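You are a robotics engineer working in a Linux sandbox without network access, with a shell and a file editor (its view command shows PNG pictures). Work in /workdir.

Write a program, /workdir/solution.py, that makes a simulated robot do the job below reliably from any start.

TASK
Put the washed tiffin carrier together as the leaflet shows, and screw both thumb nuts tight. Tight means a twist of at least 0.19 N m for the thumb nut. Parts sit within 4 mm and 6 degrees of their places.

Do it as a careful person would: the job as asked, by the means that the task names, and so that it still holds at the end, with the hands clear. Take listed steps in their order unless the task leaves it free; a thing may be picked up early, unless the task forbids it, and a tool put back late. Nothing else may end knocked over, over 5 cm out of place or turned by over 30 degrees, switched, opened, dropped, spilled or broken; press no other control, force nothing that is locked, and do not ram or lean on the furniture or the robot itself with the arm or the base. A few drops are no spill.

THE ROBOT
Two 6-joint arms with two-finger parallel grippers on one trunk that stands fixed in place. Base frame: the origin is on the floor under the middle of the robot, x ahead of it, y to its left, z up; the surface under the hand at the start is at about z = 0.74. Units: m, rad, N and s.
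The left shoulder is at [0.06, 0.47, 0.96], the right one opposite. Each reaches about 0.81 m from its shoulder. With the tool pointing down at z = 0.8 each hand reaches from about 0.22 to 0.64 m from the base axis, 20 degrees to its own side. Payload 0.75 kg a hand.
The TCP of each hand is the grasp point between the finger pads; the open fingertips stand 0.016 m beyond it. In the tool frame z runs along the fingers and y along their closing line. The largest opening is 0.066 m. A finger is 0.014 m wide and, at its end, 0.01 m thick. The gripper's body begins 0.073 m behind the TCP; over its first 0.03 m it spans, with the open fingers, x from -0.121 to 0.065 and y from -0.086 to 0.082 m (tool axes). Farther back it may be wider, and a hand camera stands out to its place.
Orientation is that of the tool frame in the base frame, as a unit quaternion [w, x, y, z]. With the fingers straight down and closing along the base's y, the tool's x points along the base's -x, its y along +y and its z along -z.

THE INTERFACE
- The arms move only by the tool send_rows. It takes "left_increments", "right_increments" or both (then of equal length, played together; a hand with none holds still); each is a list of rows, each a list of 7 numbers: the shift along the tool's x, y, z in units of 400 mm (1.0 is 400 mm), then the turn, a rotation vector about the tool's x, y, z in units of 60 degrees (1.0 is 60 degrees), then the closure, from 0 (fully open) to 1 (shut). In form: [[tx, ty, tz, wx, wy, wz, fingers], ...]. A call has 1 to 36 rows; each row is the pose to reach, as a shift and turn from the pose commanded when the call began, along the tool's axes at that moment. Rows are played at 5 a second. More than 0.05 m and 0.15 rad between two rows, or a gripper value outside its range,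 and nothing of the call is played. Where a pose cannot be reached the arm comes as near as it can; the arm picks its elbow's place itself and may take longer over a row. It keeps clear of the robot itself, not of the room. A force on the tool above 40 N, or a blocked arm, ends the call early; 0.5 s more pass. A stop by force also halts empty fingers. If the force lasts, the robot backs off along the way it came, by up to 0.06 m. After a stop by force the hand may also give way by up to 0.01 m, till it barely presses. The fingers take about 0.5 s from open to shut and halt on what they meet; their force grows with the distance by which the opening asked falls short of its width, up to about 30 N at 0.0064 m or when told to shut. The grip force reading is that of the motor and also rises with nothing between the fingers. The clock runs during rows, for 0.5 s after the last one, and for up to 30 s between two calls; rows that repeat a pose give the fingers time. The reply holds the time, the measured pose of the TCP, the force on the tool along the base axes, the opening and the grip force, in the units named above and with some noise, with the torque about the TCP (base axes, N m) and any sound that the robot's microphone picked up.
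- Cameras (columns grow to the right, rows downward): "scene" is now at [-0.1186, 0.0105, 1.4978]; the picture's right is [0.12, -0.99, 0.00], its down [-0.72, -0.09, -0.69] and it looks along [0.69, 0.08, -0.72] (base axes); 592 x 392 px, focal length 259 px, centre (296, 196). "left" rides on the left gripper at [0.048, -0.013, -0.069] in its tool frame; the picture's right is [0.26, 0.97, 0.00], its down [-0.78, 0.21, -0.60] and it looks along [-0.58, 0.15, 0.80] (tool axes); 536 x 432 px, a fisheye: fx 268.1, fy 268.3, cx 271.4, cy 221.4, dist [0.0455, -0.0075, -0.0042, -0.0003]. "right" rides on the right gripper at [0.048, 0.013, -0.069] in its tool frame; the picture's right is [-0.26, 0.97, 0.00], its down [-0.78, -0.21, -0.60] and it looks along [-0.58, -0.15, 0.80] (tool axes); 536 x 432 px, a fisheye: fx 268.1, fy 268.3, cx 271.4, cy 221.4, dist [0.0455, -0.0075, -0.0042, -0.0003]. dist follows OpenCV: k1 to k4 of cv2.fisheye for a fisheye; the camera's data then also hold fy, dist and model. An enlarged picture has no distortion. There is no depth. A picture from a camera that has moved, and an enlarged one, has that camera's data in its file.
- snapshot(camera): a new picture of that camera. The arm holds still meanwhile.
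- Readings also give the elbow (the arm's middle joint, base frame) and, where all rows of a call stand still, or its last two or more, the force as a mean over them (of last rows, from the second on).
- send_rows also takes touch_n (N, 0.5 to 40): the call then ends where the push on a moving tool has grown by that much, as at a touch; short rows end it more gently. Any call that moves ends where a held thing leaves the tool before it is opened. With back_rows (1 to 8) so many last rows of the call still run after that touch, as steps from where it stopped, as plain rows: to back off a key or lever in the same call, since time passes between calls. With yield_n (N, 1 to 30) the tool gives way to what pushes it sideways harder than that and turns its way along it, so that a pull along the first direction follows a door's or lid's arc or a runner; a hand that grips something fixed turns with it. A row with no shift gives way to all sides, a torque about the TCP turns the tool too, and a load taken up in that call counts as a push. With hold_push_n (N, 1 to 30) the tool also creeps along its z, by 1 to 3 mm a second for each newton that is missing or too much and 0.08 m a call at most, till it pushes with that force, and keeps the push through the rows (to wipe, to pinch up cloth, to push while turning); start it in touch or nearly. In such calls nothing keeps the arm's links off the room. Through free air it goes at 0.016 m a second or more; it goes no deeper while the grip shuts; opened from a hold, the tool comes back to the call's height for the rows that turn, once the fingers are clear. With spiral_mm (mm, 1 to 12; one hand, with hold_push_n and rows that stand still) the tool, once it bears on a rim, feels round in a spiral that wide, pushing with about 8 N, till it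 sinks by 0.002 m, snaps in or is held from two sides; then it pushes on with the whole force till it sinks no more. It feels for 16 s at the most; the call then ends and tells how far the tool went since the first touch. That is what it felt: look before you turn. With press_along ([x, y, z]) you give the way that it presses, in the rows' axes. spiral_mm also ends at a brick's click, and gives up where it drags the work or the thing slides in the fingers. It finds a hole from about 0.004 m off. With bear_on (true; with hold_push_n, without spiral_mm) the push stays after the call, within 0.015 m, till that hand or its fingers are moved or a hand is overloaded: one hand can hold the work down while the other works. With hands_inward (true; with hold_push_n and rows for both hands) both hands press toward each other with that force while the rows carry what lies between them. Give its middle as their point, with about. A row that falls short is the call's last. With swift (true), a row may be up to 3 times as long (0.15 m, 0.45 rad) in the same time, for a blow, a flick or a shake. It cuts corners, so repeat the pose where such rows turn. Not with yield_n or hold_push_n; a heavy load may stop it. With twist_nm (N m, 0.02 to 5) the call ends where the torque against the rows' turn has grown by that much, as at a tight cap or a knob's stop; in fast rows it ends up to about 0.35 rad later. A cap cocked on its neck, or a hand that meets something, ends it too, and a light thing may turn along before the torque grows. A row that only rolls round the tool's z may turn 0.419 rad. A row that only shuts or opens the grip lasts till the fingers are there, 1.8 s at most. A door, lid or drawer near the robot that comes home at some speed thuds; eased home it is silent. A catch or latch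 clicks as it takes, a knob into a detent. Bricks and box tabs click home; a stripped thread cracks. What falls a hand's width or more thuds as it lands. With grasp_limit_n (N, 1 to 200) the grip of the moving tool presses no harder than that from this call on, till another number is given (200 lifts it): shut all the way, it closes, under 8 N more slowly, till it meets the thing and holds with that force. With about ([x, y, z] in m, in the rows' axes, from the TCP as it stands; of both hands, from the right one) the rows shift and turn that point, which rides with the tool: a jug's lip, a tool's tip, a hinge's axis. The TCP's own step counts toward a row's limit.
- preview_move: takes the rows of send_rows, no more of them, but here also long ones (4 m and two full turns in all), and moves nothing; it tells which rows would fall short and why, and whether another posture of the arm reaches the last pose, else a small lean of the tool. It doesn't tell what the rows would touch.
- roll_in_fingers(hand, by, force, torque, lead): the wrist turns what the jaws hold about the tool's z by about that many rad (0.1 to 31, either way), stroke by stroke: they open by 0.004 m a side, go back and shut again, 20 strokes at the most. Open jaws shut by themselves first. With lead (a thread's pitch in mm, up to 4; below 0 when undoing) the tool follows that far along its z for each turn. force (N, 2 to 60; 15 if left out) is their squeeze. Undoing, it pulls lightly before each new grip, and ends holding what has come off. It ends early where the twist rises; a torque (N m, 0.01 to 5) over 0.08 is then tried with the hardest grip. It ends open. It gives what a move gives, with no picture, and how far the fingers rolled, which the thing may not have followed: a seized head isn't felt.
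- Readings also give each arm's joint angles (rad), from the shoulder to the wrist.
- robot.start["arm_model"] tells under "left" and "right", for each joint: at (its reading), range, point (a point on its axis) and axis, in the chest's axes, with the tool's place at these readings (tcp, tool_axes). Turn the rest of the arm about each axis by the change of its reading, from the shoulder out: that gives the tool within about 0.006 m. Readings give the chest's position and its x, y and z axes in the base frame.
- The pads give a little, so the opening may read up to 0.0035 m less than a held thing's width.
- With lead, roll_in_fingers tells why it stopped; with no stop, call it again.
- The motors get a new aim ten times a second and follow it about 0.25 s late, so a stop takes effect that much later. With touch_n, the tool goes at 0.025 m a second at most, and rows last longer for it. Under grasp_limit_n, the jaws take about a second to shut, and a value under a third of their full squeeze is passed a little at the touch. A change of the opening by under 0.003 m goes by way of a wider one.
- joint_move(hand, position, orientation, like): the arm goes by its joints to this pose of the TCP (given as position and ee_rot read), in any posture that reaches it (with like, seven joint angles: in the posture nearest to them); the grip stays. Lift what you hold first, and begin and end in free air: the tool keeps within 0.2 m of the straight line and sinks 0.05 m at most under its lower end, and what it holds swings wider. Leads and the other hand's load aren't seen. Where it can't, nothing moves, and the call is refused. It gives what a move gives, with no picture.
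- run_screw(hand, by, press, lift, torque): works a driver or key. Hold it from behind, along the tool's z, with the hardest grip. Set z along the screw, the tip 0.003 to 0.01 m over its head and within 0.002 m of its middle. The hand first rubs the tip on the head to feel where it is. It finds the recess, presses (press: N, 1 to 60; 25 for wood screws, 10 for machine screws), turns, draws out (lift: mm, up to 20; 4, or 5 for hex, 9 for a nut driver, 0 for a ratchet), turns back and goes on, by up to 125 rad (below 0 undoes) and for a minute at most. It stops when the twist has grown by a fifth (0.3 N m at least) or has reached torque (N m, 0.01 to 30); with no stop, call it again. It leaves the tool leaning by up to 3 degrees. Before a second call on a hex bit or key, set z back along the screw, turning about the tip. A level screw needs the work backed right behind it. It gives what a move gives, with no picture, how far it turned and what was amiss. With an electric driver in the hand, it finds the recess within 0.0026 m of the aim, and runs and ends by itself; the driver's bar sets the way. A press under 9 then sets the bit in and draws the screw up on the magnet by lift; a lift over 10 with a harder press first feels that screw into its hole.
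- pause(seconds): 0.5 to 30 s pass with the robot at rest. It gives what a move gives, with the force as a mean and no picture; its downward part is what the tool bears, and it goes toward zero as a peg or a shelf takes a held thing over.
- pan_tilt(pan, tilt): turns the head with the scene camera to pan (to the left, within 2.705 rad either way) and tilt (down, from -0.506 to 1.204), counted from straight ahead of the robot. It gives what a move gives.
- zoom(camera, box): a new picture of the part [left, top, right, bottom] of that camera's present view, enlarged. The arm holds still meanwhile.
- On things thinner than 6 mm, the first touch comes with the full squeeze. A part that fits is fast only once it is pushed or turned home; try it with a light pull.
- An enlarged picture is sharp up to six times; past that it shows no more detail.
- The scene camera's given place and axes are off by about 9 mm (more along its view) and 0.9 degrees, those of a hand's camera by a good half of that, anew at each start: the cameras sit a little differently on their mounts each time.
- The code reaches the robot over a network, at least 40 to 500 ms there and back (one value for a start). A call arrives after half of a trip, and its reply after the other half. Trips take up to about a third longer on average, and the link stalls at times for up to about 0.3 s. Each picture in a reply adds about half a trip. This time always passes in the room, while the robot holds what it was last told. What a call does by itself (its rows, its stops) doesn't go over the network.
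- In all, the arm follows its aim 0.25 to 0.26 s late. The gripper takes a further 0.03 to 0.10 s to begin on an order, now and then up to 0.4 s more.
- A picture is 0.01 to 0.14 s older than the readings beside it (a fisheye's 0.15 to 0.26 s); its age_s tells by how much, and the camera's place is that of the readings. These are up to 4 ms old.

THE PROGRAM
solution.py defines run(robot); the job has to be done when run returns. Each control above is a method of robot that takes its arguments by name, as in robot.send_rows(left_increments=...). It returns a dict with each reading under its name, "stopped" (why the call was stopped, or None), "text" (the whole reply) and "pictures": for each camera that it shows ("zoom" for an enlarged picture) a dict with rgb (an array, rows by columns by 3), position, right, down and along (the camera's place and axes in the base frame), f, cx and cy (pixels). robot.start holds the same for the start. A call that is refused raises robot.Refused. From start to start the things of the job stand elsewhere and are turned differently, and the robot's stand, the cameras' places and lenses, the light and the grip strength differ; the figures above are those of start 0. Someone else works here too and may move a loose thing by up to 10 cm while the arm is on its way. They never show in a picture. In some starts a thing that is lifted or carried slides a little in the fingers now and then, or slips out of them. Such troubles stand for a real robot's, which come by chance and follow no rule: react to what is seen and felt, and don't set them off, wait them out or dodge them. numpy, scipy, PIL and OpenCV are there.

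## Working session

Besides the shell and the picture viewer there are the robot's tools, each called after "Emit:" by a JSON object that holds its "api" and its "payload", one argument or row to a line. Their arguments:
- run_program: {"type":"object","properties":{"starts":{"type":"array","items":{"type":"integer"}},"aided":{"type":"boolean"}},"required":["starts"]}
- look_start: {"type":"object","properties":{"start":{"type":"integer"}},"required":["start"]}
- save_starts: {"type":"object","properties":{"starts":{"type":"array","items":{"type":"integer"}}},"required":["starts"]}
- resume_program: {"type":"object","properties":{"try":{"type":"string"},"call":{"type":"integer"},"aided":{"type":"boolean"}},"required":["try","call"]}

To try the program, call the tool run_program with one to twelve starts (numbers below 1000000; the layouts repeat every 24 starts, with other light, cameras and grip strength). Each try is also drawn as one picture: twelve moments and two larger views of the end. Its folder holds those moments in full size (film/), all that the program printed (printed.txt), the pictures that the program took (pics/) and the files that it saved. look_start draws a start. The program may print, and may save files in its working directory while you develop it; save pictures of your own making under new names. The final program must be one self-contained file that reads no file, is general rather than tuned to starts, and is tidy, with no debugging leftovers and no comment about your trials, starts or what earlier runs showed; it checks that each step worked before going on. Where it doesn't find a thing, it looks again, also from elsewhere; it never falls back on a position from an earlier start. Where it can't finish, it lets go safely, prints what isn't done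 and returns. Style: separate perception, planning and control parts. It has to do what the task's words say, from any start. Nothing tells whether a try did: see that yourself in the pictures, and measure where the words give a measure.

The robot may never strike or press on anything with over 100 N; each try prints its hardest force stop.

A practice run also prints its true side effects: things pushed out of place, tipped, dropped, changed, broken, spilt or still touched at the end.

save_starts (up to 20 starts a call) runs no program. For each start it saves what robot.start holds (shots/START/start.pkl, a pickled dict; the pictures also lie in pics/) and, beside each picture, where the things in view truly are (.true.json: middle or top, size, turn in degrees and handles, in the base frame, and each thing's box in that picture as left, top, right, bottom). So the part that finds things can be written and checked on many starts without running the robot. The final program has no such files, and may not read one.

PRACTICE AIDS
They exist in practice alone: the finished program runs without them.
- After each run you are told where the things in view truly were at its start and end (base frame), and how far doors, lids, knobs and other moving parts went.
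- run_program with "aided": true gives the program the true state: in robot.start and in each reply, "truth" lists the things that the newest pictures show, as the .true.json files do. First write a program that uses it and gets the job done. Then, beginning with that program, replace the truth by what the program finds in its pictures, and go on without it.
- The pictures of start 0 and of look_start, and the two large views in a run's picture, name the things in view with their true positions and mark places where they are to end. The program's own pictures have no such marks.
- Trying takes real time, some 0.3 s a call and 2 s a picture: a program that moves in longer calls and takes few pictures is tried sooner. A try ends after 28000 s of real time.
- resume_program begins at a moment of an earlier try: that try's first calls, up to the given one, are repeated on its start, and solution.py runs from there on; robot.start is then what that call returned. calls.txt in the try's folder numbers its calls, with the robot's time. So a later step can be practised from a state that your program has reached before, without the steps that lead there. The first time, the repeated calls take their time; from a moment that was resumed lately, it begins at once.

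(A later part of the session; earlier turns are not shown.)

View /workdir/runs/025_start0/film.png

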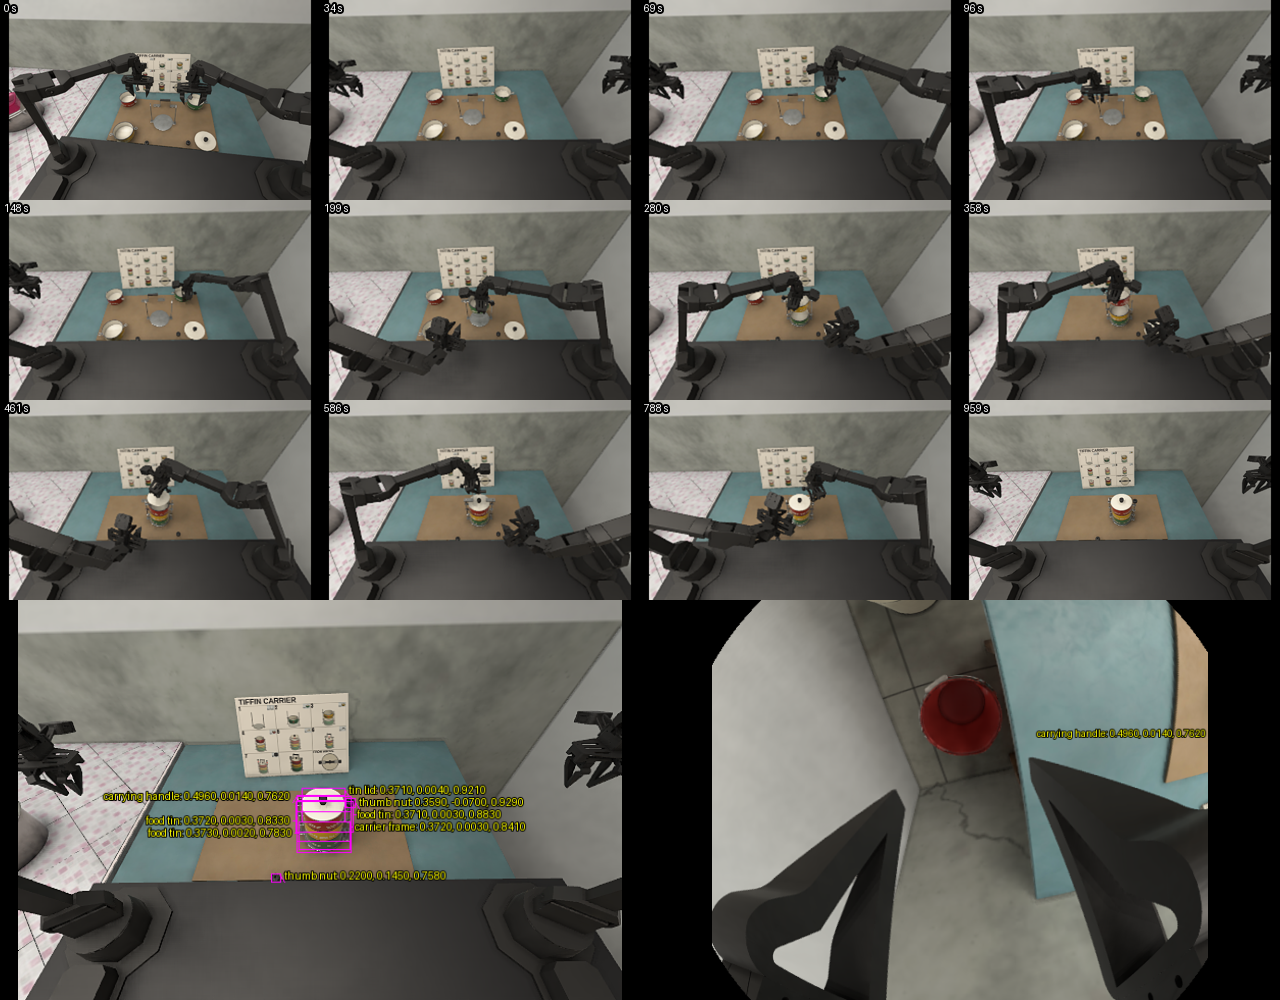

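```bash
cd /workdir; cat dev/p9_job.py
```

```text
from p8_planner import *  #DEV
from itertools import islice

# ======================================================================================
# Control 2: the steps of the job. Each one checks its result and raises Trouble if it failed.
# ======================================================================================

LOOSE = 34 * MM         # the fingers' opening between two strokes on a nut
SNUG = 22.5 * MM        # the opening asked for while the nut still runs freely
SWEEP = np.pi / 7       # how far they may roll to either side and keep clear of the handle
FREE_TURNS = 5          # after so many turns a nut is still just clear of the handle
TIGHT = 0.26            # N m beyond the wrist's friction, which leaves a margin over the twist asked for
AMPLE = 0.42            # N m at which the turning stops even if the fingers still hold
ATTEMPTS = 15


class Strokes:
    """The to and fro of the fingers in one turn of a nut, as wide as the handle and the wrist's range allow.

    A step is the share of the sweep to roll to, the number of its stroke, and the opening.
    """

    def __init__(self, arm):
        self.arm, self.start = arm, arm.command
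        low, high = np.clip(arm.linkage.range[5] + (0.05, -0.05) - arm.joints[5], -SWEEP, SWEEP)
        self.count = int(np.ceil(1.99 * np.pi / max(high - low, 0.2)))
        self.middle, self.share = (low + high) / 2, 0.0

    def play(self, steps):
        """Plays the steps, following the thread down, and returns the twist that is read at their end."""
        shares, numbers, openings = np.transpose(steps)
        advances = (numbers + (openings < LOOSE) * (shares + 1) / 2) / self.count * THREAD_PITCH
        rolls = self.middle + shares * np.pi / self.count
        self.arm.play(self.start @ pose(np.outer(advances, EZ), rot(np.outer(rolls, EZ))), 1 - openings / WIDEST)
        self.share = shares[-1]
        return self.arm.twist

    @staticmethod
    def stroke(number, opening, end=1):
        """The fingers open, go back, shut on the nut and turn it to this share of their sweep."""
        going_back = [(share, number, LOOSE) for share in (1, 0.35, -0.35, -1, -1)[2 * (number == 0):]]
        return going_back + [(share, number, opening) for share in (-1, -1 / 3, 1 / 3, 1, end) if share <= end]

    def whole_turn(self):
        self.play([step for number in range(self.count) for step in self.stroke(number, SNUG)])
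        self.let_go(self.count)

    def let_go(self, number):
        self.play([(share * self.share, number, LOOSE) for share in (1, 0.5, 0, 0)])

    def friction(self):
        """The twist that is read as the open fingers roll forward."""
        return np.mean([self.play([(share, 0, LOOSE) for share in shares])
                        for shares in ((-0.5, -1, -0.5, -0.5), (0, 0), (0.5, 0.5), (0.9, 0.9))])

    def hard_stroke(self, number, friction):
        """One stroke in thirds, which ends early at ample twist; returns the twists."""
        twists = []
        for steps in (self.stroke(number, 0, -1 / 3), [(1 / 3, number, 0)] * 2, [(1, number, 0)] * 2):
            if max(twists, default=0) < AMPLE:
                twists.append(self.play(steps) - friction)
        return twists


class Job:
    def __init__(self, robot):
        self.link, self.scene = Link(robot), Scene()
        DEV.LINK[0] = self.link  #DEV
        self.arms = [Arm(self.link, name) for name in ("left", "right")]
        self.eyes, self.planner = Eyes(self.link, self.scene, self.arms), Planner(self.scene, self.arms)

    # ---------------------------------------------------------------- getting about

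    def travel(self, arm, tool):
        arm.follow(self.planner.route(arm, arm.joints_for(tool)))

    def park(self, arm):
        if norm(arm.pose[:3, 3] - parking(arm)[:3, 3]) > 0.04:
            self.travel(arm, parking(arm))

    def release(self, arm):
        """Opens the fingers a little and draws them back."""
        arm.grip(min(arm.opening + 0.018, WIDEST), grasp_limit_n=200)
        arm.hold(None)
        arm.move(backed_off(arm.pose))

    def lift(self, arm):
        arm.move(shifted(arm.pose, EZ * (LIFT if arm.held.kind is FRAME else clearing_lift(self.scene, arm.held.pose))))

    def withdraw(self):
        """Gets the hands out of whatever they were doing, empty and clear of everything."""
        for arm in self.arms:
            if arm.command is None:
                arm.fix_command()
            if arm.held and arm.opening < 0.7 * MM:
                arm.held.pose = None
                arm.hold(None)
            if self.planner.gaps(arm, 0.02)(arm.joints) < 0.012:
                self.lift(arm) if arm.held else self.release(arm)
        for arm in sorted(self.arms, key=lambda arm: arm.held is not None):
            if arm.held:
                self.check_scene()
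                self.put_down(self.planner.transfer(arm.held, self.planner.stopovers(arm.held)))
            self.park(arm)

    # ---------------------------------------------------------------- looking round

    def get_ready(self):
        """Parks the arms, learns where their cameras sit, and finds the board and the leaflet."""
        for arm in self.arms:
            arm.fix_command()
            self.eyes.find_mount(arm)
            raised = pose(np.r_[arm.reading[:2, 3], parking(arm)[2, 3]], DOWN)
            arm.follow(arm.joints_for(np.array([raised, parking(arm)])))
        for pan in (0.0, 0.15, -0.15):
            self.eyes.face_table(pan)
            if self.eyes.find_furniture(self.eyes.overview()) > 0.4:
                return
        raise Trouble("the board and the leaflet were not found")

    def check_scene(self):
        """Finds anew all that the head can see of the loose parts."""
        scene, overview = self.scene, self.eyes.overview()
        loose = [part for part in scene.parts if not part.seated and all(arm.held is not part for arm in self.arms)]
        if any(part.seated for part in scene.parts):
            loose.remove(scene.frame)
            self.eyes.find_stack(overview)
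        self.eyes.search(overview, [part for part in loose if part.pose is None or in_sight(overview, part, scene.solids(part))],
                         scene.work_area())
        DEV.show(overview, [scene.board] + scene.solids(scene.trunk), [scene.trunk], 'survey')  #DEV

    def survey(self):
        """Finds the parts, with the hands' cameras where the head fails, and reads the leaflet."""
        scene, eyes = self.scene, self.eyes
        missing = lambda: [part for part in scene.parts if part.pose is None]
        self.check_scene()
        for arm in self.arms:
            for lookout in lookouts(arm)[:2] if not arm.error.postures else ():
                self.look_from(arm, lookout, missing())
            self.park(arm)
        for poses in list(zip(*map(lookouts, self.arms)))[::1]:
            for arm, lookout in zip(self.arms, poses):
                if missing():
                    self.look_from(arm, lookout, missing())
                    self.park(arm)
        if scene.lid.seat is None and all(tin.pose is not None for tin in scene.tins):
            self.read_leaflet()
        if scene.lid.seat is None or scene.frame.pose is None:
            raise Trouble("the frame and the tins were not all found")

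    def look_from(self, arm, lookout, parts):
        try:
            self.travel(arm, lookout)
        except Trouble:
            if arm.command is None:
                raise
            return
        self.eyes.observe([arm])
        if parts:
            self.eyes.search(self.eyes.hand_view(arm), parts, self.scene.work_area())

    def read_leaflet(self):
        scene, eyes = self.scene, self.eyes
        order = stacking_order(eyes.close_up([scene.leaflet]), scene.leaflet, scene.tins)
        for arm in self.arms:
            if order is None:
                self.look_from(arm, lookouts(arm)[0], [])
                order = stacking_order(eyes.close_up([scene.leaflet], eyes.hand_view(arm)), scene.leaflet, scene.tins)
                self.park(arm)
        if order is None:
            raise Trouble("the order of the tins could not be read from the leaflet")
        scene.set_order(order)

    # ---------------------------------------------------------------- moving parts

    def place_frame(self):
        """Stands the frame where both hands can work on it."""
        frame = self.scene.frame
        for station in islice(self.planner.stations(), 0, 60, 6):
            self.make_room(station)
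            step = difference(station, frame.pose)
            if norm(step[:3]) < 0.01 and norm(step[3:]) < 5 * DEG:
                return
            if self.planner.try_transfer(frame, station[None]):
                self.bring(frame, lambda: station[None])
                return self.make_room(frame.pose)
        raise Trouble("there is no place for the frame that both hands reach")

    def make_room(self, station):
        """Puts aside the small parts that would be hard to get at beside a stack on this station."""
        with self.scene.foreseen(station, self.scene.nuts[0]):
            self.planner.share_rods()
        for part in [*self.scene.nuts, self.scene.handle]:
            if part.pose is not None and len(places := self.planner.waiting_places(part, station)):
                DEV.log('===== aside', part.name); DEV.checkpoint(self)  #DEV
                self.bring(part, lambda: places)

    def bring(self, part, goals, seats=False):
        """Brings the part to one of the poses that goals() gives, with new grips on the way if need be."""
        for _ in range(4):
            taken = self.take(part, lambda: self.planner.transfer(part, goals(), seats))
            self.planner.failed.append((taken.arm, taken.grasp))
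            transfer = self.planner.transfer(part, goals(), seats)
            self.put_on(transfer) if transfer.seats else self.put_down(transfer)
            self.planner.failed.pop()
            if transfer.seats or np.abs(goals() - transfer.goal).max((1, 2)).min() < 1e-6:
                self.planner.failed.clear()
                return
        raise Trouble(f"no good grip on the {part.name} came about")

    def approach(self, part, plan):
        """Brings the open hand before the part; the plan is made anew if the part lies otherwise than thought."""
        for _ in range(4):
            transfer, thought = plan(), part.pose
            arm, hover = transfer.arm, lambda: backed_off(part.pose @ transfer.grasp)
            self.park(self.planner.other(arm))
            arm.grip(transfer.opening)
            self.travel(arm, hover())
            if not self.eyes.examine(arm, part):
                raise Trouble(f"the {part.name} is not where it was")
            if part.kind.round and part.pose[:3, 2] @ thought[:3, 2] > np.cos(12 * DEG):
                part.pose = pose(part.pose[:3, 3], rot(cross(thought[:3, 2], part.pose[:3, 2])) @ thought[:3, :3])
            change = difference(part.pose, thought)
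            if norm(change[:3]) < 0.02 and norm(change[3:]) < 12 * DEG:
                if norm(change[:3]) > 0.006:
                    arm.move(hover())
                    self.eyes.observe([arm], [part])
                return transfer
        raise Trouble(f"the {part.name} was not seen for certain")

    def take(self, part, plan):
        transfer = self.approach(part, plan)
        arm, tool = transfer.arm, part.pose @ transfer.grasp
        arm.move(backed_off(tool, 0.035), tool)
        DEV.log('at grasp', DEV.fmt(difference(arm.pose, tool)))  #DEV
        arm.grip(0)
        DEV.log('gripped', arm.opening, self.link.readings[arm.name + '_finger_force'], DEV.fmt(difference(arm.pose, tool)))  #DEV
        arm.hold(part)
        if arm.opening < 0.7 * MM:
            raise Trouble(f"the fingers missed the {part.name}")
        self.lift(arm)
        fit = self.eyes.observe([arm], [part], head=True)[0]
        DEV.log('in hand', arm.opening, DEV.fmt(difference(arm.in_hand, inverse(transfer.grasp)))); DEV.truth(part.name, near=part.pose)  #DEV
        if fit < GOOD_FIT - 0.1:
            raise Trouble(f"the {part.name} did not come with the hand")
        return transfer

    def put_down(self, transfer):
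        arm, part = transfer.arm, transfer.arm.held
        tool = lambda height: shifted(transfer.goal, EZ * height) @ inverse(arm.in_hand)
        self.travel(arm, tool(LIFT))
        self.eyes.observe([arm], [part], head=True)
        arm.move(tool(0.015), tool(-0.002), speed=0.04)
        self.release(arm)
        part.pose = transfer.goal
        fit = self.eyes.observe([arm], [part], head=True)[0]
        DEV.log('put down', '%.2f' % fit, DEV.fmt(difference(part.pose, transfer.goal))); DEV.truth(part.name, near=part.pose)  #DEV
        if fit < GOOD_FIT:
            raise Trouble(f"the {part.name} did not stay where it was put")

    def put_on(self, transfer):
        """Threads the part on to the rods, or lays it between them, while the other hand's camera watches."""
        arm, part, scene, frame = transfer.arm, transfer.arm.held, self.scene, self.scene.frame
        seat, watcher = inverse(frame.pose) @ transfer.goal, self.planner.other(arm)
        tool = lambda height: frame.pose @ shifted(seat, EZ * height) @ inverse(arm.in_hand)
        holes = np.outer((1, -1), EX * ROD_X * (not part.kind.round)) + EZ * LUG_LOW * (part.kind is TIN)
        mouth = 0.012 if part.kind is LID else ROD_TOP - seat[2, 3] - holes[0, 2]       # where the holes meet the rods
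        entered = max(mouth - 0.01, -0.001)

        def look():
            """How far the holes are off sideways, and how high over its seat the part is."""
            fits = self.eyes.observe([arm, watcher], [part, frame], head=True)
            off = apply(inverse(frame.pose @ seat) @ part.pose, holes) - holes
            DEV.log('look', DEV.fmt(difference(inverse(frame.pose @ seat) @ part.pose, pose())), 'miss %.1f' % (np.linalg.norm(off[:, :2], axis=1).max() * 1000), 'mouth %.0f' % (mouth * 1000), np.round(fits, 2))  #DEV
            if min(fits) < GOOD_FIT - 0.1:
                raise Trouble(f"the {part.name} or the frame is not where it should be")
            return np.linalg.norm(off[:, :2], axis=1).max(), off[:, 2].max()

        self.travel(arm, tool(clearing_lift(scene, transfer.goal)))
        self.travel(watcher, self.planner.watching_pose(watcher, apply(frame.pose @ seat, holes + EZ * mouth)))
        look()
        for _ in range(8):
            arm.move(tool(mouth + 0.02), tool(mouth + 0.005), speed=0.04)
            if look()[0] < (1.0 if part.kind is NUT else 1.4) * MM:
                arm.move(tool(entered), speed=0.03)
                if look()[1] < (mouth + entered) / 2 + 2 * MM:
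                    break
        else:
            raise Trouble(f"the {part.name} did not go on to the rods")
        if entered > 0:
            arm.move(tool(-0.004), speed=0.05)
        self.release(arm)
        part.pose = frame.pose @ seat
        look()
        DEV.truth(part.name, near=part.pose); DEV.truth('frame')  #DEV
        shift, turn = scene.off_seat(part)
        if norm(shift) > 3.5 * MM or turn > (12 if part.kind is NUT else 4) * DEG:
            raise Trouble(f"the {part.name} does not sit right")
        part.seated = True

    # ---------------------------------------------------------------- screwing

    def see_stack(self, arms, nut):
        fits = self.eyes.observe(arms, [nut, self.scene.handle], head=True)
        DEV.log('stack', np.round(fits, 2), 'nut z %.1f' % ((inverse(self.scene.frame.pose) @ nut.pose)[2, 3] * 1000)); DEV.truth('nut', near=nut.pose); DEV.truth('frame')  #DEV
        if fits[1] < GOOD_FIT - 0.1:
            raise Trouble("the carrier is not where it was")

    def reach_nut(self, arm, nut, lean=0.0, watchers=()):
        """Sets the open fingers round a nut that sits on its rod."""
        tool = lambda: self.planner.nut_tool(nut, lean)
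        if norm(difference(tool(), arm.pose)[:3]) > 0.012:
            arm.grip(LOOSE + 6 * MM)
            self.travel(arm, backed_off(tool(), 0.05))
            self.see_stack([arm, *watchers], nut)
            arm.move(backed_off(tool(), 0.025), tool(), speed=0.04)
        for _ in range(3):
            self.see_stack([arm, *watchers], nut)
            step = difference(tool(), arm.pose)
            DEV.log('at nut', DEV.fmt(-step))  #DEV
            if norm(step[:3]) < 1.5 * MM and norm(step[3:]) < 2 * DEG:
                return
            arm.move(tool(), speed=0.02)
            if norm(step[:3]) < 4 * MM:
                return

    def run_down(self, nut):
        """Screws the nut down till it is close over the handle; any farther it would lever the handle up."""
        arm = self.planner.arm_for(nut)
        watcher = self.planner.other(arm)
        self.travel(watcher, self.planner.watching_pose(watcher, nut.pose[None, :3, 3]))
        while nut.turns < FREE_TURNS:
            self.reach_nut(arm, nut, watchers=[watcher])
            Strokes(arm).whole_turn()
            nut.turns += 1
            nut.seat[2, 3] -= THREAD_PITCH
        self.release(arm)
        self.see_stack([arm, watcher], nut)
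        if self.scene.off_seat(nut)[0][2] > 2.5 * MM:
            nut.turns, nut.seat[2, 3] = 0, THREAD_START
            raise Trouble("the nut has not gone down its rod")

    def tighten(self, nut, other):
        """Turns the nut till the fingers can give no more, while the other hand steadies the carrier by the other nut."""
        arm, steadier = self.planner.arm_for(nut), self.planner.arm_for(other)
        self.travel(arm, backed_off(self.planner.nut_tool(nut), 0.05))
        self.reach_nut(steadier, other, STEADY_LEAN)
        steadier.grip(0, grasp_limit_n=8)
        twists = []
        for _ in range(8):
            self.reach_nut(arm, nut)
            strokes = Strokes(arm)
            friction = strokes.friction()
            for number in range(strokes.count):
                twists.append(strokes.hard_stroke(number, friction))
                DEV.log('stroke', number, 'of', strokes.count, 'friction %.2f' % friction, np.round(twists[-1], 2)); DEV.truth('nut', near=nut.pose)  #DEV
                if done := max(twists[-1]) >= AMPLE or sum(max(stroke) > 0.6 * TIGHT for stroke in twists) == 3:
                    break
            strokes.let_go(number + 1)
            nut.seat[2, 3] = max(nut.seat[2, 3] - THREAD_PITCH, THREAD_END)
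            if done:
                break
        self.release(arm)
        self.release(steadier)
        self.see_stack([arm, steadier], nut)
        twist = np.sort(np.concatenate(twists))[-2:].mean()
        if twist < TIGHT or self.scene.off_seat(nut)[0][2] > 2.5 * MM:
            raise Trouble("the nut did not come tight on the handle")
        nut.twist = twist

    # ---------------------------------------------------------------- the whole

    def assemble(self):
        """Takes the steps that are still open, in the leaflet's order."""
        scene = self.scene
        if not scene.tins[0].seated:
            DEV.log('===== frame'); DEV.checkpoint(self)  #DEV
            self.place_frame()
        for part in scene.sequence():
            if part.pose is None:
                raise Trouble(f"a {part.name} was not found")
            if not part.seated:
                DEV.log('=====', part.name); DEV.checkpoint(self)  #DEV
                if part.kind is NUT:
                    self.planner.share_rods()
                self.bring(part, lambda: seat_poses(scene, part), seats=True)
            if part.kind is NUT and part.turns < FREE_TURNS:
                self.run_down(part)
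        for nut, other in (scene.nuts[::-1], scene.nuts):
            if not nut.twist:
                DEV.log('===== tighten'); DEV.checkpoint(self)  #DEV
                self.tighten(nut, other)

    def left_undone(self):
        return ([f"a {part.name} is not in its place" for part in self.scene.parts if part.kind is not FRAME and not part.seated] +
                ["a nut is not tight" for nut in self.scene.nuts if not nut.twist])


def run(robot):
    robot = DEV.Recorder(robot)  #DEV
    job = Job(robot)
    work(job)


def work(job):
    for _ in range(ATTEMPTS):
        try:
            if job.scene.board.pose is None:
                job.get_ready()
            job.withdraw()
            if not job.left_undone():
                break
            job.survey()
            job.assemble()
        except Trouble as trouble:
            print("Trouble:", trouble)
            DEV.log('TROUBLE', trouble); DEV.troubled()  #DEV
    for item in job.left_undone():
        print("Not done:", item)
```

```bash
cd /workdir; cat dev/p8_planner.py
```

```text
from p7_eyes import *  #DEV
from collections import namedtuple
from scipy.sparse.csgraph import dijkstra

# ======================================================================================
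# Planning: how to hold each part, where the frame should stand, and which way the arms go.
# ======================================================================================

DOWN = np.diag([-1.0, 1.0, -1.0])       # the fingers straight down
BACK_OFF, LIFT = 0.065, 0.04            # from where the hand comes to a part, and how far it first lifts it
STEADY_LEAN = 35 * DEG                  # of the hand that steadies the carrier by one nut
Grasps = namedtuple("Grasps", "poses openings costs")
Transfer = namedtuple("Transfer", "arm grasp opening goal seats cost")


def pinches(contact, closing, leans, opening, cost=0.0, rolls=(0,), beyond=6 * MM, way=-EZ):
    """Grasps that come this way to one spot, which lies beyond the TCP.

    They lean about the closing line and roll about the line across it.
    """
    found = []
    for lean in np.array(leans) * DEG:
        for roll in np.array(rolls) * DEG:
            rolled = rot(cross(way, closing) * roll)
            along = rolled @ rot(closing * lean) @ way
            for sign in (1, -1):
                place = pose(contact - beyond * along, axes_from(sign * rolled @ closing, along))
                found.append((place, opening, cost + 0.8 * min(lean ** 2, 0.7) + roll ** 2))
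    return found


@lru_cache(None)
def grasps_for(kind):
    """The tool's poses in the part's frame, without those in which the open hand would touch the part."""
    leans, around = (0, 12, -12, 24, -24, 36, -36, 48, -48, 58, -58), np.arange(0, 180, 15) * DEG
    if kind is TIN:
        sets = [pinches(side * 59 * MM * heading(turn) + mm(0, 0, 37), heading(turn), leans, 28 * MM, 0.8 * np.cos(turn) ** 2)
                for turn in np.arange(30, 151, 15) * DEG for side in (1, -1)]
    elif kind is LID:
        sets = [pinches(mm(0, 0, 24.5), heading(turn), leans, 46 * MM) for turn in around[::2]]
    elif kind is NUT:
        sets = [pinches(EZ * NUT_MIDDLE, heading(turn), (0, 15, -15, 30, -30, 45, -45, 67, -67, 90, -90, 120, -120), 44 * MM,
                        beyond=NUT_GRIP - NUT_MIDDLE) for turn in around[::2]]
    elif kind is HANDLE:
        sets = [pinches(EZ * BAR_Z, EY, leans[:7], 38 * MM, rolls=(0, 15, -15, 30, -30, 45, -45))]
        sets += [pinches(mm(x * end, 4 * side, z), closing, range(-45, 46, 15), 20 * MM, 0.4, beyond=8 * MM, way=-side * EY)
                 for x, z, closing in ((35.3, 25, EX), (35.3, 38, EX), (60, 1.5, EZ)) for end in (1, -1) for side in (1, -1)]
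    else:
        sets = [pinches(mm(end * 74.1, 0, 157), EX, leans, 32 * MM) for end in (1, -1)]
    usable = [(place, opening, cost) for place, opening, cost in sum(sets, [])
              if hand_shape(round(opening / MM), 0).distance(apply(inverse(place), kind.shape.skin)) > 1.5 * MM]
    return Grasps(*map(np.array, zip(*usable)))


def backed_off(tool, distance=BACK_OFF):
    return tool @ pose(-EZ * distance)


def seat_poses(scene, part):
    """The poses, all equally good, in which the part sits in its place."""
    turns = np.arange(0, 360, 180 if part.kind in (TIN, HANDLE) else 15) * DEG
    return scene.frame.pose @ part.seat @ about_z(turns)


def clearing_lift(scene, place):
    """How far a part in this place is lifted before it is carried off; in the frame that is above the rods."""
    x, y, z = apply(inverse(scene.frame.pose), place[:3, 3])
    return ROD_TOP + 14 * MM - z if np.hypot(x, y) < ROD_X + 0.01 and BASE_TOP / 2 < z < ROD_TOP + 4 * MM else LIFT


def nut_grasp(side, height, lean=0.0):
    """The tool on a nut on its rod, in the frame's axes: its camera toward the handle, its wrist leaning away."""
    along = rot(EY * side * lean) @ -EZ
    contact = np.array([side * ROD_X, 0, height + NUT_GRIP - 6 * MM - 3 * MM * np.sin(lean)])
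    return pose(contact - 6 * MM * along, axes_from(side * EY, along))


def parking(arm):
    return pose((0.33, 0.62 * arm.side, 1.03), DOWN)


def lookouts(arm):
    """Poses high over the table, from which the hand's camera sees what the head does not."""
    return [pose((x, arm.side * y, 1.02), rot(EZ * arm.side * turn * DEG) @ DOWN)
            for x, y, turn in ((0.33, 0.3, -30), (0.36, 0.14, -80), (0.3, 0.12, -140), (0.3, 0.3, -140),
                               (0.4, 0.15, 0), (0.4, 0.3, 70), (0.45, 0.25, -50))]


class Obstacles:
    """Tells how much room things have among the given solids and over the table."""

    def __init__(self, scene, solids):
        self.scene = scene
        self.clouds = [apply(solid.pose, solid.shape.skin) for solid in solids]
        self.boxes = np.array([(cloud.min(0), cloud.max(0)) for cloud in self.clouds])

    def gap(self, things, enough=0.03, floor_bonus=0.0):
        least = enough
        for thing in things:
            skin = apply(thing.pose, thing.shape.skin)
            low, high = skin.min(0) - enough, skin.max(0) + enough
            if low[2] < TABLE_TOP + BOARD_SIZE[2]:
                least = min(least, (skin[:, 2] - self.scene.level(skin, 2 * MM)).min() + floor_bonus)
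            for k in np.flatnonzero((self.boxes[:, 0] < high).all(1) & (self.boxes[:, 1] > low).all(1)):
                near = self.clouds[k][((self.clouds[k] > low) & (self.clouds[k] < high)).all(1)]
                least = min(least, thing.shape.distance(apply(inverse(thing.pose), near)))
            if least < 0:
                break
        return least


def reach_costs(arm, tools):
    """What it costs to bring the tool to each pose: more near the arm's limits, and infinite beyond them."""
    room = arm.linkage.room(arm.linkage.joints(tools))
    hopeful = (room > -0.3) & (tools[..., 2, 2] < -0.25)
    room[~hopeful] = -1
    if hopeful.any():
        room[hopeful] = arm.linkage.room(arm.joints_for(tools[hopeful]))
    return np.where(room > 0.12, 4 * np.maximum(0.6 - room, 0) ** 2, np.inf)


class Planner:
    def __init__(self, scene, arms):
        self.scene, self.arms = scene, arms
        self.failed = []        # arms and grasps with which the part now at hand did not get to its place

    def other(self, arm):
        return self.arms[arm is self.arms[0]]

    def arm_for(self, nut):
        """The arm on whose side the nut's rod stands."""
        return self.arms[int(nut.seat[0, 3] * self.scene.frame.pose[1, 0] < 0)]

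    def nut_tool(self, nut, lean=0.0):
        return self.scene.frame.pose @ nut_grasp(np.sign(nut.seat[0, 3]), nut.seat[2, 3], lean)

    def gaps(self, arm, enough):
        """A function that tells how much room the arm and its load have in a posture."""
        obstacles = Obstacles(self.scene, self.scene.solids(arm.held) + self.other(arm).solids())

        def gap(q):
            things = arm.solids(q)
            return obstacles.gap(things + ([Node(things[0].pose @ arm.in_hand, arm.held.shape)] if arm.held else []), enough)
        return gap

    def route(self, arm, goal):
        """Postures that lead from the present one to the goal posture, clear of everything."""
        for margin in (0.02, 0.008):
            if arm.linkage.room(goal) > 0 and (path := self._route(arm, goal, margin)) is not None:
                return path
        raise Trouble(f"there is no clear way for the {arm.name} arm")

    def _route(self, arm, goal, margin):
        start, gap = arm.joints, self.gaps(arm, margin)
        stops = [start, goal]
        for q in (start, goal, (start + goal) / 2):
            tool = arm.linkage.tool(q)
            inward = -heading(q[0])
            stops += [arm.linkage.joints(shifted(tool, EZ * up + inward * back))
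                      for up in (0.04, 0.08, 0.13, 0.19, 0.26) for back in (0, 0.05, 0.12)]
        stops = np.array(stops[:2] + [q for q in stops[2:] if arm.linkage.room(q) > 0.08 and gap(q) > 0.95 * margin])
        tools = arm.linkage.tool(stops)
        lengths = (np.linalg.norm(tools[:, None, :3, 3] - tools[:, :3, 3], axis=-1) +
                   0.08 * np.abs(stops[:, None] - stops).max(-1) + 0.02)
        end_gaps, cleared = np.array([gap(start), gap(goal)]), set()

        def is_clear(a, b):
            shares = np.linspace(0, 1, int(lengths[a, b] / 0.012) + 2)[1:-1]
            for share in np.random.default_rng(0).permutation(shares):
                q = stops[a] + share * (stops[b] - stops[a])
                from_ends = np.linalg.norm(arm.linkage.tool(q)[:3, 3] - tools[:2, :3, 3], axis=1)
                if gap(q) < min(0.95 * margin, *(end_gaps - 2 * MM + 0.12 * from_ends)):
                    return False
            return True

        while True:
            distance, previous = dijkstra(lengths, indices=0, return_predecessors=True)
            if np.isinf(distance[1]) or end_gaps[1] < 0:
                return None
            chain = [1]
            while chain[0]:
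                chain.insert(0, previous[chain[0]])
            for leg in set(zip(chain, chain[1:])) - cleared:
                if not is_clear(*leg):
                    lengths[leg] = lengths[leg[::-1]] = np.inf
                    break
                cleared.add(leg)
            else:
                return stops[chain[1:]]

    def watching_pose(self, arm, targets):
        """A pose on the idle hand's own side from which its camera sees the targets, which lie near the rods' tops."""
        middle, poses, eyes, costs = targets.mean(0), [], [], []
        for bearing, rise, distance, dip in grid(np.arange(20, 161, 10) * DEG, np.array([10, 20, 30]) * DEG, (0.23, 0.27, 0.31),
                                                 np.array([40, 50, 60, 70]) * DEG, 0, 0)[:, :4]:
            outward = heading(arm.side * bearing)
            eyes.append(middle + distance * (outward * np.cos(rise) + EZ * np.sin(rise)))
            rotation = axes_from(cross(outward, EZ), -EZ * np.cos(dip) - outward * np.sin(dip))
            poses.append(pose(eyes[-1] - rotation @ arm.mount[:3, 3], rotation))
            off_axis = np.arccos(unit(rotation @ (-0.25, 0, 1)) @ unit(middle - eyes[-1]))
            costs.append(8 * off_axis ** 2 + 3 * distance + rise + 0.6 * abs(outward @ self.scene.frame.pose[:3, 0]))
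        screens = self.scene.solids(self.scene.frame, *self.scene.nuts, self.other(arm).held)
        probes = (targets[:, None] + 8 * MM * np.r_[np.eye(3)[:2], -np.eye(3)[:2]]).reshape(-1, 3)
        costs = costs + reach_costs(arm, np.array(poses))
        for k in np.flatnonzero(np.isfinite(costs)):
            costs[k] += 3 * hidden_by(screens, eyes[k], probes).mean()
        obstacles = Obstacles(self.scene, self.scene.solids() + self.other(arm).solids())
        for k in np.argsort(costs)[:np.isfinite(costs).sum()]:
            if obstacles.gap(arm.solids(arm.joints_for(poses[k])), 0.05) > 0.045:
                print('   watch', k, costs[k].round(2), (eyes[k] - middle).round(2))  #DEV
                return poses[k]
        raise Trouble(f"the {arm.name} hand finds no place to watch from")

    def stopovers(self, part, solids=None):
        """Poses in which the part can be put down, with room for a hand round it: for either arm and for both."""
        spots = spots_between((0.2, -0.4), (0.56, 0.4), 0.02)
        margins = self.scene.board_margin(spots)
        spots = spots[(margins > min(part.shape.radius + 0.005, 0.045)) | (margins < -part.shape.radius - 0.01)]
        spots[:, 2] = self.scene.level(spots)
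        cloud = np.concatenate([apply(solid.pose, solid.shape.skin[::3]) for solid in solids or self.scene.solids(part)])
        keep_off = min(part.shape.radius, 0.065) + np.clip(cloud[:, 2] - TABLE_TOP - 0.04, 0, 0.06)
        room = np.array([(np.linalg.norm(cloud[:, :2] - spot[:2], axis=1) - keep_off).min() for spot in spots])
        reaches = [np.linalg.norm(spots[:, :2] - arm.linkage.shoulder[:2], axis=1) for arm in self.arms]
        chosen = np.zeros((0, 3))
        for reach in [np.max(reaches, 0), *reaches] * 3:
            free = (room > -0.015) & (np.linalg.norm(spots[:, None] - chosen, axis=-1) > 0.06).all(1)
            if free.any():
                chosen = np.r_[chosen, spots[free][[np.argmin((np.maximum(reach - 0.48, 0) - np.minimum(room, 0.05))[free])]]]
        return shifted(part.kind.stances(30 * DEG, True), chosen[:, None]).reshape(-1, 4, 4)

    def seating_cost(self, part):
        transfer = self.try_transfer(part, seat_poses(self.scene, part), seats=True, most_stops=0)
        return transfer.cost if transfer else np.inf

    def share_rods(self):
        """Gives the loose nuts the free rods to which they are most easily brought."""
        nuts, rods = self.scene.nuts, pose([(side * ROD_X, 0, THREAD_START) for side in (1, -1)])

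        def cost(nut, rod):
            if nut.seated or nut.pose is None:
                return 100 * (nut.seated and nut.seat[0, 3] != rod[0, 3])
            nut.seat = rod
            return min(self.seating_cost(nut), 4 + tilt_of(nut.pose) + norm((self.scene.frame.pose @ rod - nut.pose)[:2, 3]))

        for nut, rod in zip(nuts, min(rods, rods[::-1], key=lambda order: sum(map(cost, nuts, order)))):
            if not nut.seated:
                nut.seat = rod

    def waiting_places(self, part, station):
        """Where the part had better wait, if it would be hard to get at beside a stack on that station."""
        scene, present = self.scene, [Node(solid.pose, solid.shape) for solid in self.scene.solids(part)]
        with scene.foreseen(station, part):
            if (as_it_lies := self.seating_cost(part)) < 1.1:
                return []
            places, costs = self.stopovers(part, present + scene.solids(part)), []
            places, alike = places[places[:, 2, 2] > 0.9], 12 if part.kind.round else 1
            for part.pose in places[::alike]:
                costs += [self.seating_cost(part)] * alike
        places = places[np.less(costs, min(as_it_lies - 0.5, min(costs, default=0) + 0.3))]
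        transfer = len(places) and self.try_transfer(part, places)
        return places if transfer and transfer.cost < as_it_lies else []

    def try_transfer(self, *arguments, **options):
        try:
            return self.transfer(*arguments, **options)
        except Trouble:
            return None

    def transfer(self, part, goals, seats=False, most_stops=2):
        """The first transfer on the cheapest way of the part to any of the goals, directly or by way of the table.

        A part that is in a hand begins its way as it is held. Grasps that have failed on it are shunned.
        """
        grasps, holders = grasps_for(part.kind), [arm for arm in self.arms if arm.held is part]
        for arm in holders:
            held = (inverse(arm.in_hand), arm.opening + 0.018, 0.0)
            grasps = Grasps(*(np.concatenate([[one], others]) for one, others in zip(held, grasps)))
        obstacles = Obstacles(self.scene, self.scene.solids(part))
        places = np.concatenate([[part.pose], goals, self.stopovers(part) if most_stops else goals[:0]])
        lifts = np.array([clearing_lift(self.scene, place) if part.kind is not FRAME else LIFT for place in places])
        tools, ends = places[:, None] @ grasps.poses, slice(1, 1 + len(goals))
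        costs = np.full((2,) + tools.shape[:2], np.inf)
        costs[:, :ends.stop] = self._hold_costs(tools[:ends.stop], lifts[:ends.stop]) + grasps.costs / 2
        tested = np.zeros(costs.shape, bool)
        if seats and part.kind is NUT:
            costs[:, ends] += 0.3 * np.linalg.norm(rotvec(tools[ends] @ inverse(self.nut_tool(part))), axis=-1)
        for arm, grasp in self.failed:
            costs[self.arms.index(arm), 0] += 0.7 * (np.abs(grasps.poses - grasp).max((1, 2)) < 0.3)
        for arm in holders:
            hold = self.arms.index(arm), 0, 0
            costs[:, 0], costs[hold], tested[hold] = np.inf, 0.0, True
        for stops in range(most_stops + 1):
            if stops == 1:
                lying = 0.3 * (places[ends.stop:, 2:3, 2] < 0.9)
                costs[:, ends.stop:] = self._hold_costs(tools[ends.stop:], lifts[ends.stop:]) + grasps.costs / 2 + lying
            for _ in range(400):
                legs = cheapest_legs(costs, len(goals), stops)
                holds = [(arm, place, grasp) for arm, grasp, *both in legs for place in both]
                doubtful = [hold for hold in holds if not tested[hold]]
                if not doubtful:
                    break
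                arm, place, grasp = doubtful[0]
                alike = (np.abs(tools[..., :3, :] - tools[place, grasp, :3]).max((2, 3)) < 1e-6) & ~tested[arm]
                tested[arm] |= alike
                costs[arm, alike] += self._crowding(self.arms[arm], obstacles, Node(places[place], part.shape), tools[place, grasp],
                                                    grasps.openings[grasp], lifts[place], place > len(goals) * seats)
            if legs and not doubtful:
                arm, grasp, _, place = legs[0]
                print('   plan', part.name, legs, [round(float(costs[hold]), 2) for hold in holds], tested.sum())  #DEV
                return Transfer(self.arms[arm], grasps.poses[grasp], grasps.openings[grasp], places[place],
                                seats and not stops, sum(costs[hold] for hold in holds))
        raise Trouble(f"no hand can bring the {part.name} to its place")

    def _hold_costs(self, tools, lifts):
        """By arm, place and grasp, as far as reach and the table allow."""
        lowest = (tools[..., 2, :3] @ hand_shape(40, 0).corners.T).min(-1) + tools[..., 2, 3]
        usable = lowest > self.scene.level(tools[..., :3, 3]) + 0.8 * MM
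        raised = shifted(tools, lifts[:, None, None] * EZ)
        costs = np.full((2,) + usable.shape, np.inf)
        for table, arm in zip(costs, self.arms):
            table[usable] = np.max([reach_costs(arm, poses[usable]) for poses in (tools, raised, backed_off(tools))], 0)
        return costs + 0.8 * (1 + tools[..., 2, 2])

    def _crowding(self, arm, obstacles, thing, tool, opening, lift, is_stopover):
        """What it costs that the hand comes near other things as it takes the thing there or leaves it."""
        tools = [backed_off(tool, share * BACK_OFF) for share in (0, 0.3, 0.6, 1)]
        tools += [shifted(tool, EZ * lift * share) for share in (0.25, 0.5, 0.75, 1)]
        gap = obstacles.gap(arm.solids(arm.joints_for(np.array(tools)), opening), 0.015, 0.015)
        if is_stopover:
            gap = min(gap, obstacles.gap([thing], 0.015, 1.0) - 5 * MM)
        return (0.015 - gap) * 60 if gap > 3 * MM else np.inf

    def stations(self):
        """Poses for the frame, the best first, in which each arm can work at the rod on its side."""
        frame = self.scene.frame
        steps = grid(span(0.2, 0.0125), span(0.3, 0.0125), 0, 0, 0, span(90 * DEG, 10 * DEG))
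        places = nudged(upright(*frame.pose[:2, 3], TABLE_TOP + BOARD_SIZE[2], yaw_of(frame.pose)), steps)
        margins = self.scene.board_margin(places[:, :3, 3])
        usable = (margins > 0.04) & (np.abs(places[:, 1, 0]) > np.cos(25 * DEG))
        steps, places, margins = steps[usable], places[usable], margins[usable]
        costs = (steps.any(1) * 0.5 + 1.5 * np.linalg.norm(steps[:, :2], axis=1) + 0.2 * np.abs(steps[:, 5]) +
                 1.5 * places[:, 0, 0] ** 2 + 10 * np.maximum(0.33 - places[:, 0, 3], 0) + 25 * np.maximum(0.07 - margins, 0))
        for arm in self.arms:
            facing = np.where(places[:, 1:2, :1] * arm.side > 0, places, places @ upright(0, 0, 0, np.pi))
            tools = [backed_off(nut_grasp(1, THREAD_START, lean)) for lean in (0, STEADY_LEAN)]
            room = arm.linkage.room(arm.linkage.joints(facing[:, None] @ tools)).min(1)
            costs += np.where(room > 0.25, 4 * np.maximum(0.6 - room, 0) ** 2, np.inf)
        for part in self.scene.parts:
            if part is not frame and part.pose is not None:
                crowding = 12 * (0.16 - np.linalg.norm(places[:, :2, 3] - part.pose[:2, 3], axis=1))
                costs += crowding.clip(0, 0.3 if part.kind is NUT else None)
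        obstacles = Obstacles(self.scene, self.scene.solids(frame, *self.scene.nuts))
        for k in np.argsort(costs)[:np.isfinite(costs).sum()]:
            if not steps[k].any() or obstacles.gap([Node(places[k], frame.shape)], floor_bonus=1.0) > 0.012:
                print('   station', places[k][:2, 3].round(3), steps[k].round(3), costs[k].round(2))  #DEV
                yield places[k]


def cheapest_legs(costs, goals, stopovers):
    """Legs (arm, grasp, from, to) from place 0 to one of the next goals places, through so many of the rest."""
    number = np.arange(costs.shape[1])
    totals, stages = np.where(number == 0, 0.0, np.inf), []
    for allowed in [number > goals] * stopovers + [(number > 0) & (number <= goals)]:
        taken = costs + totals[:, None]
        brought = costs + taken.min(1, keepdims=True)
        totals = np.where(allowed, brought.min((0, 2)), np.inf)
        stages.append((taken, brought))
    legs, place = [], int(totals.argmin())
    for taken, brought in reversed(stages) if np.isfinite(totals[place]) else ():
        arm, grasp = divmod(int(brought[:, place].argmin()), costs.shape[2])
        end, place = place, int(taken[arm, :, grasp].argmin())
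        legs.insert(0, (arm, grasp, place, end))
    return legs
```

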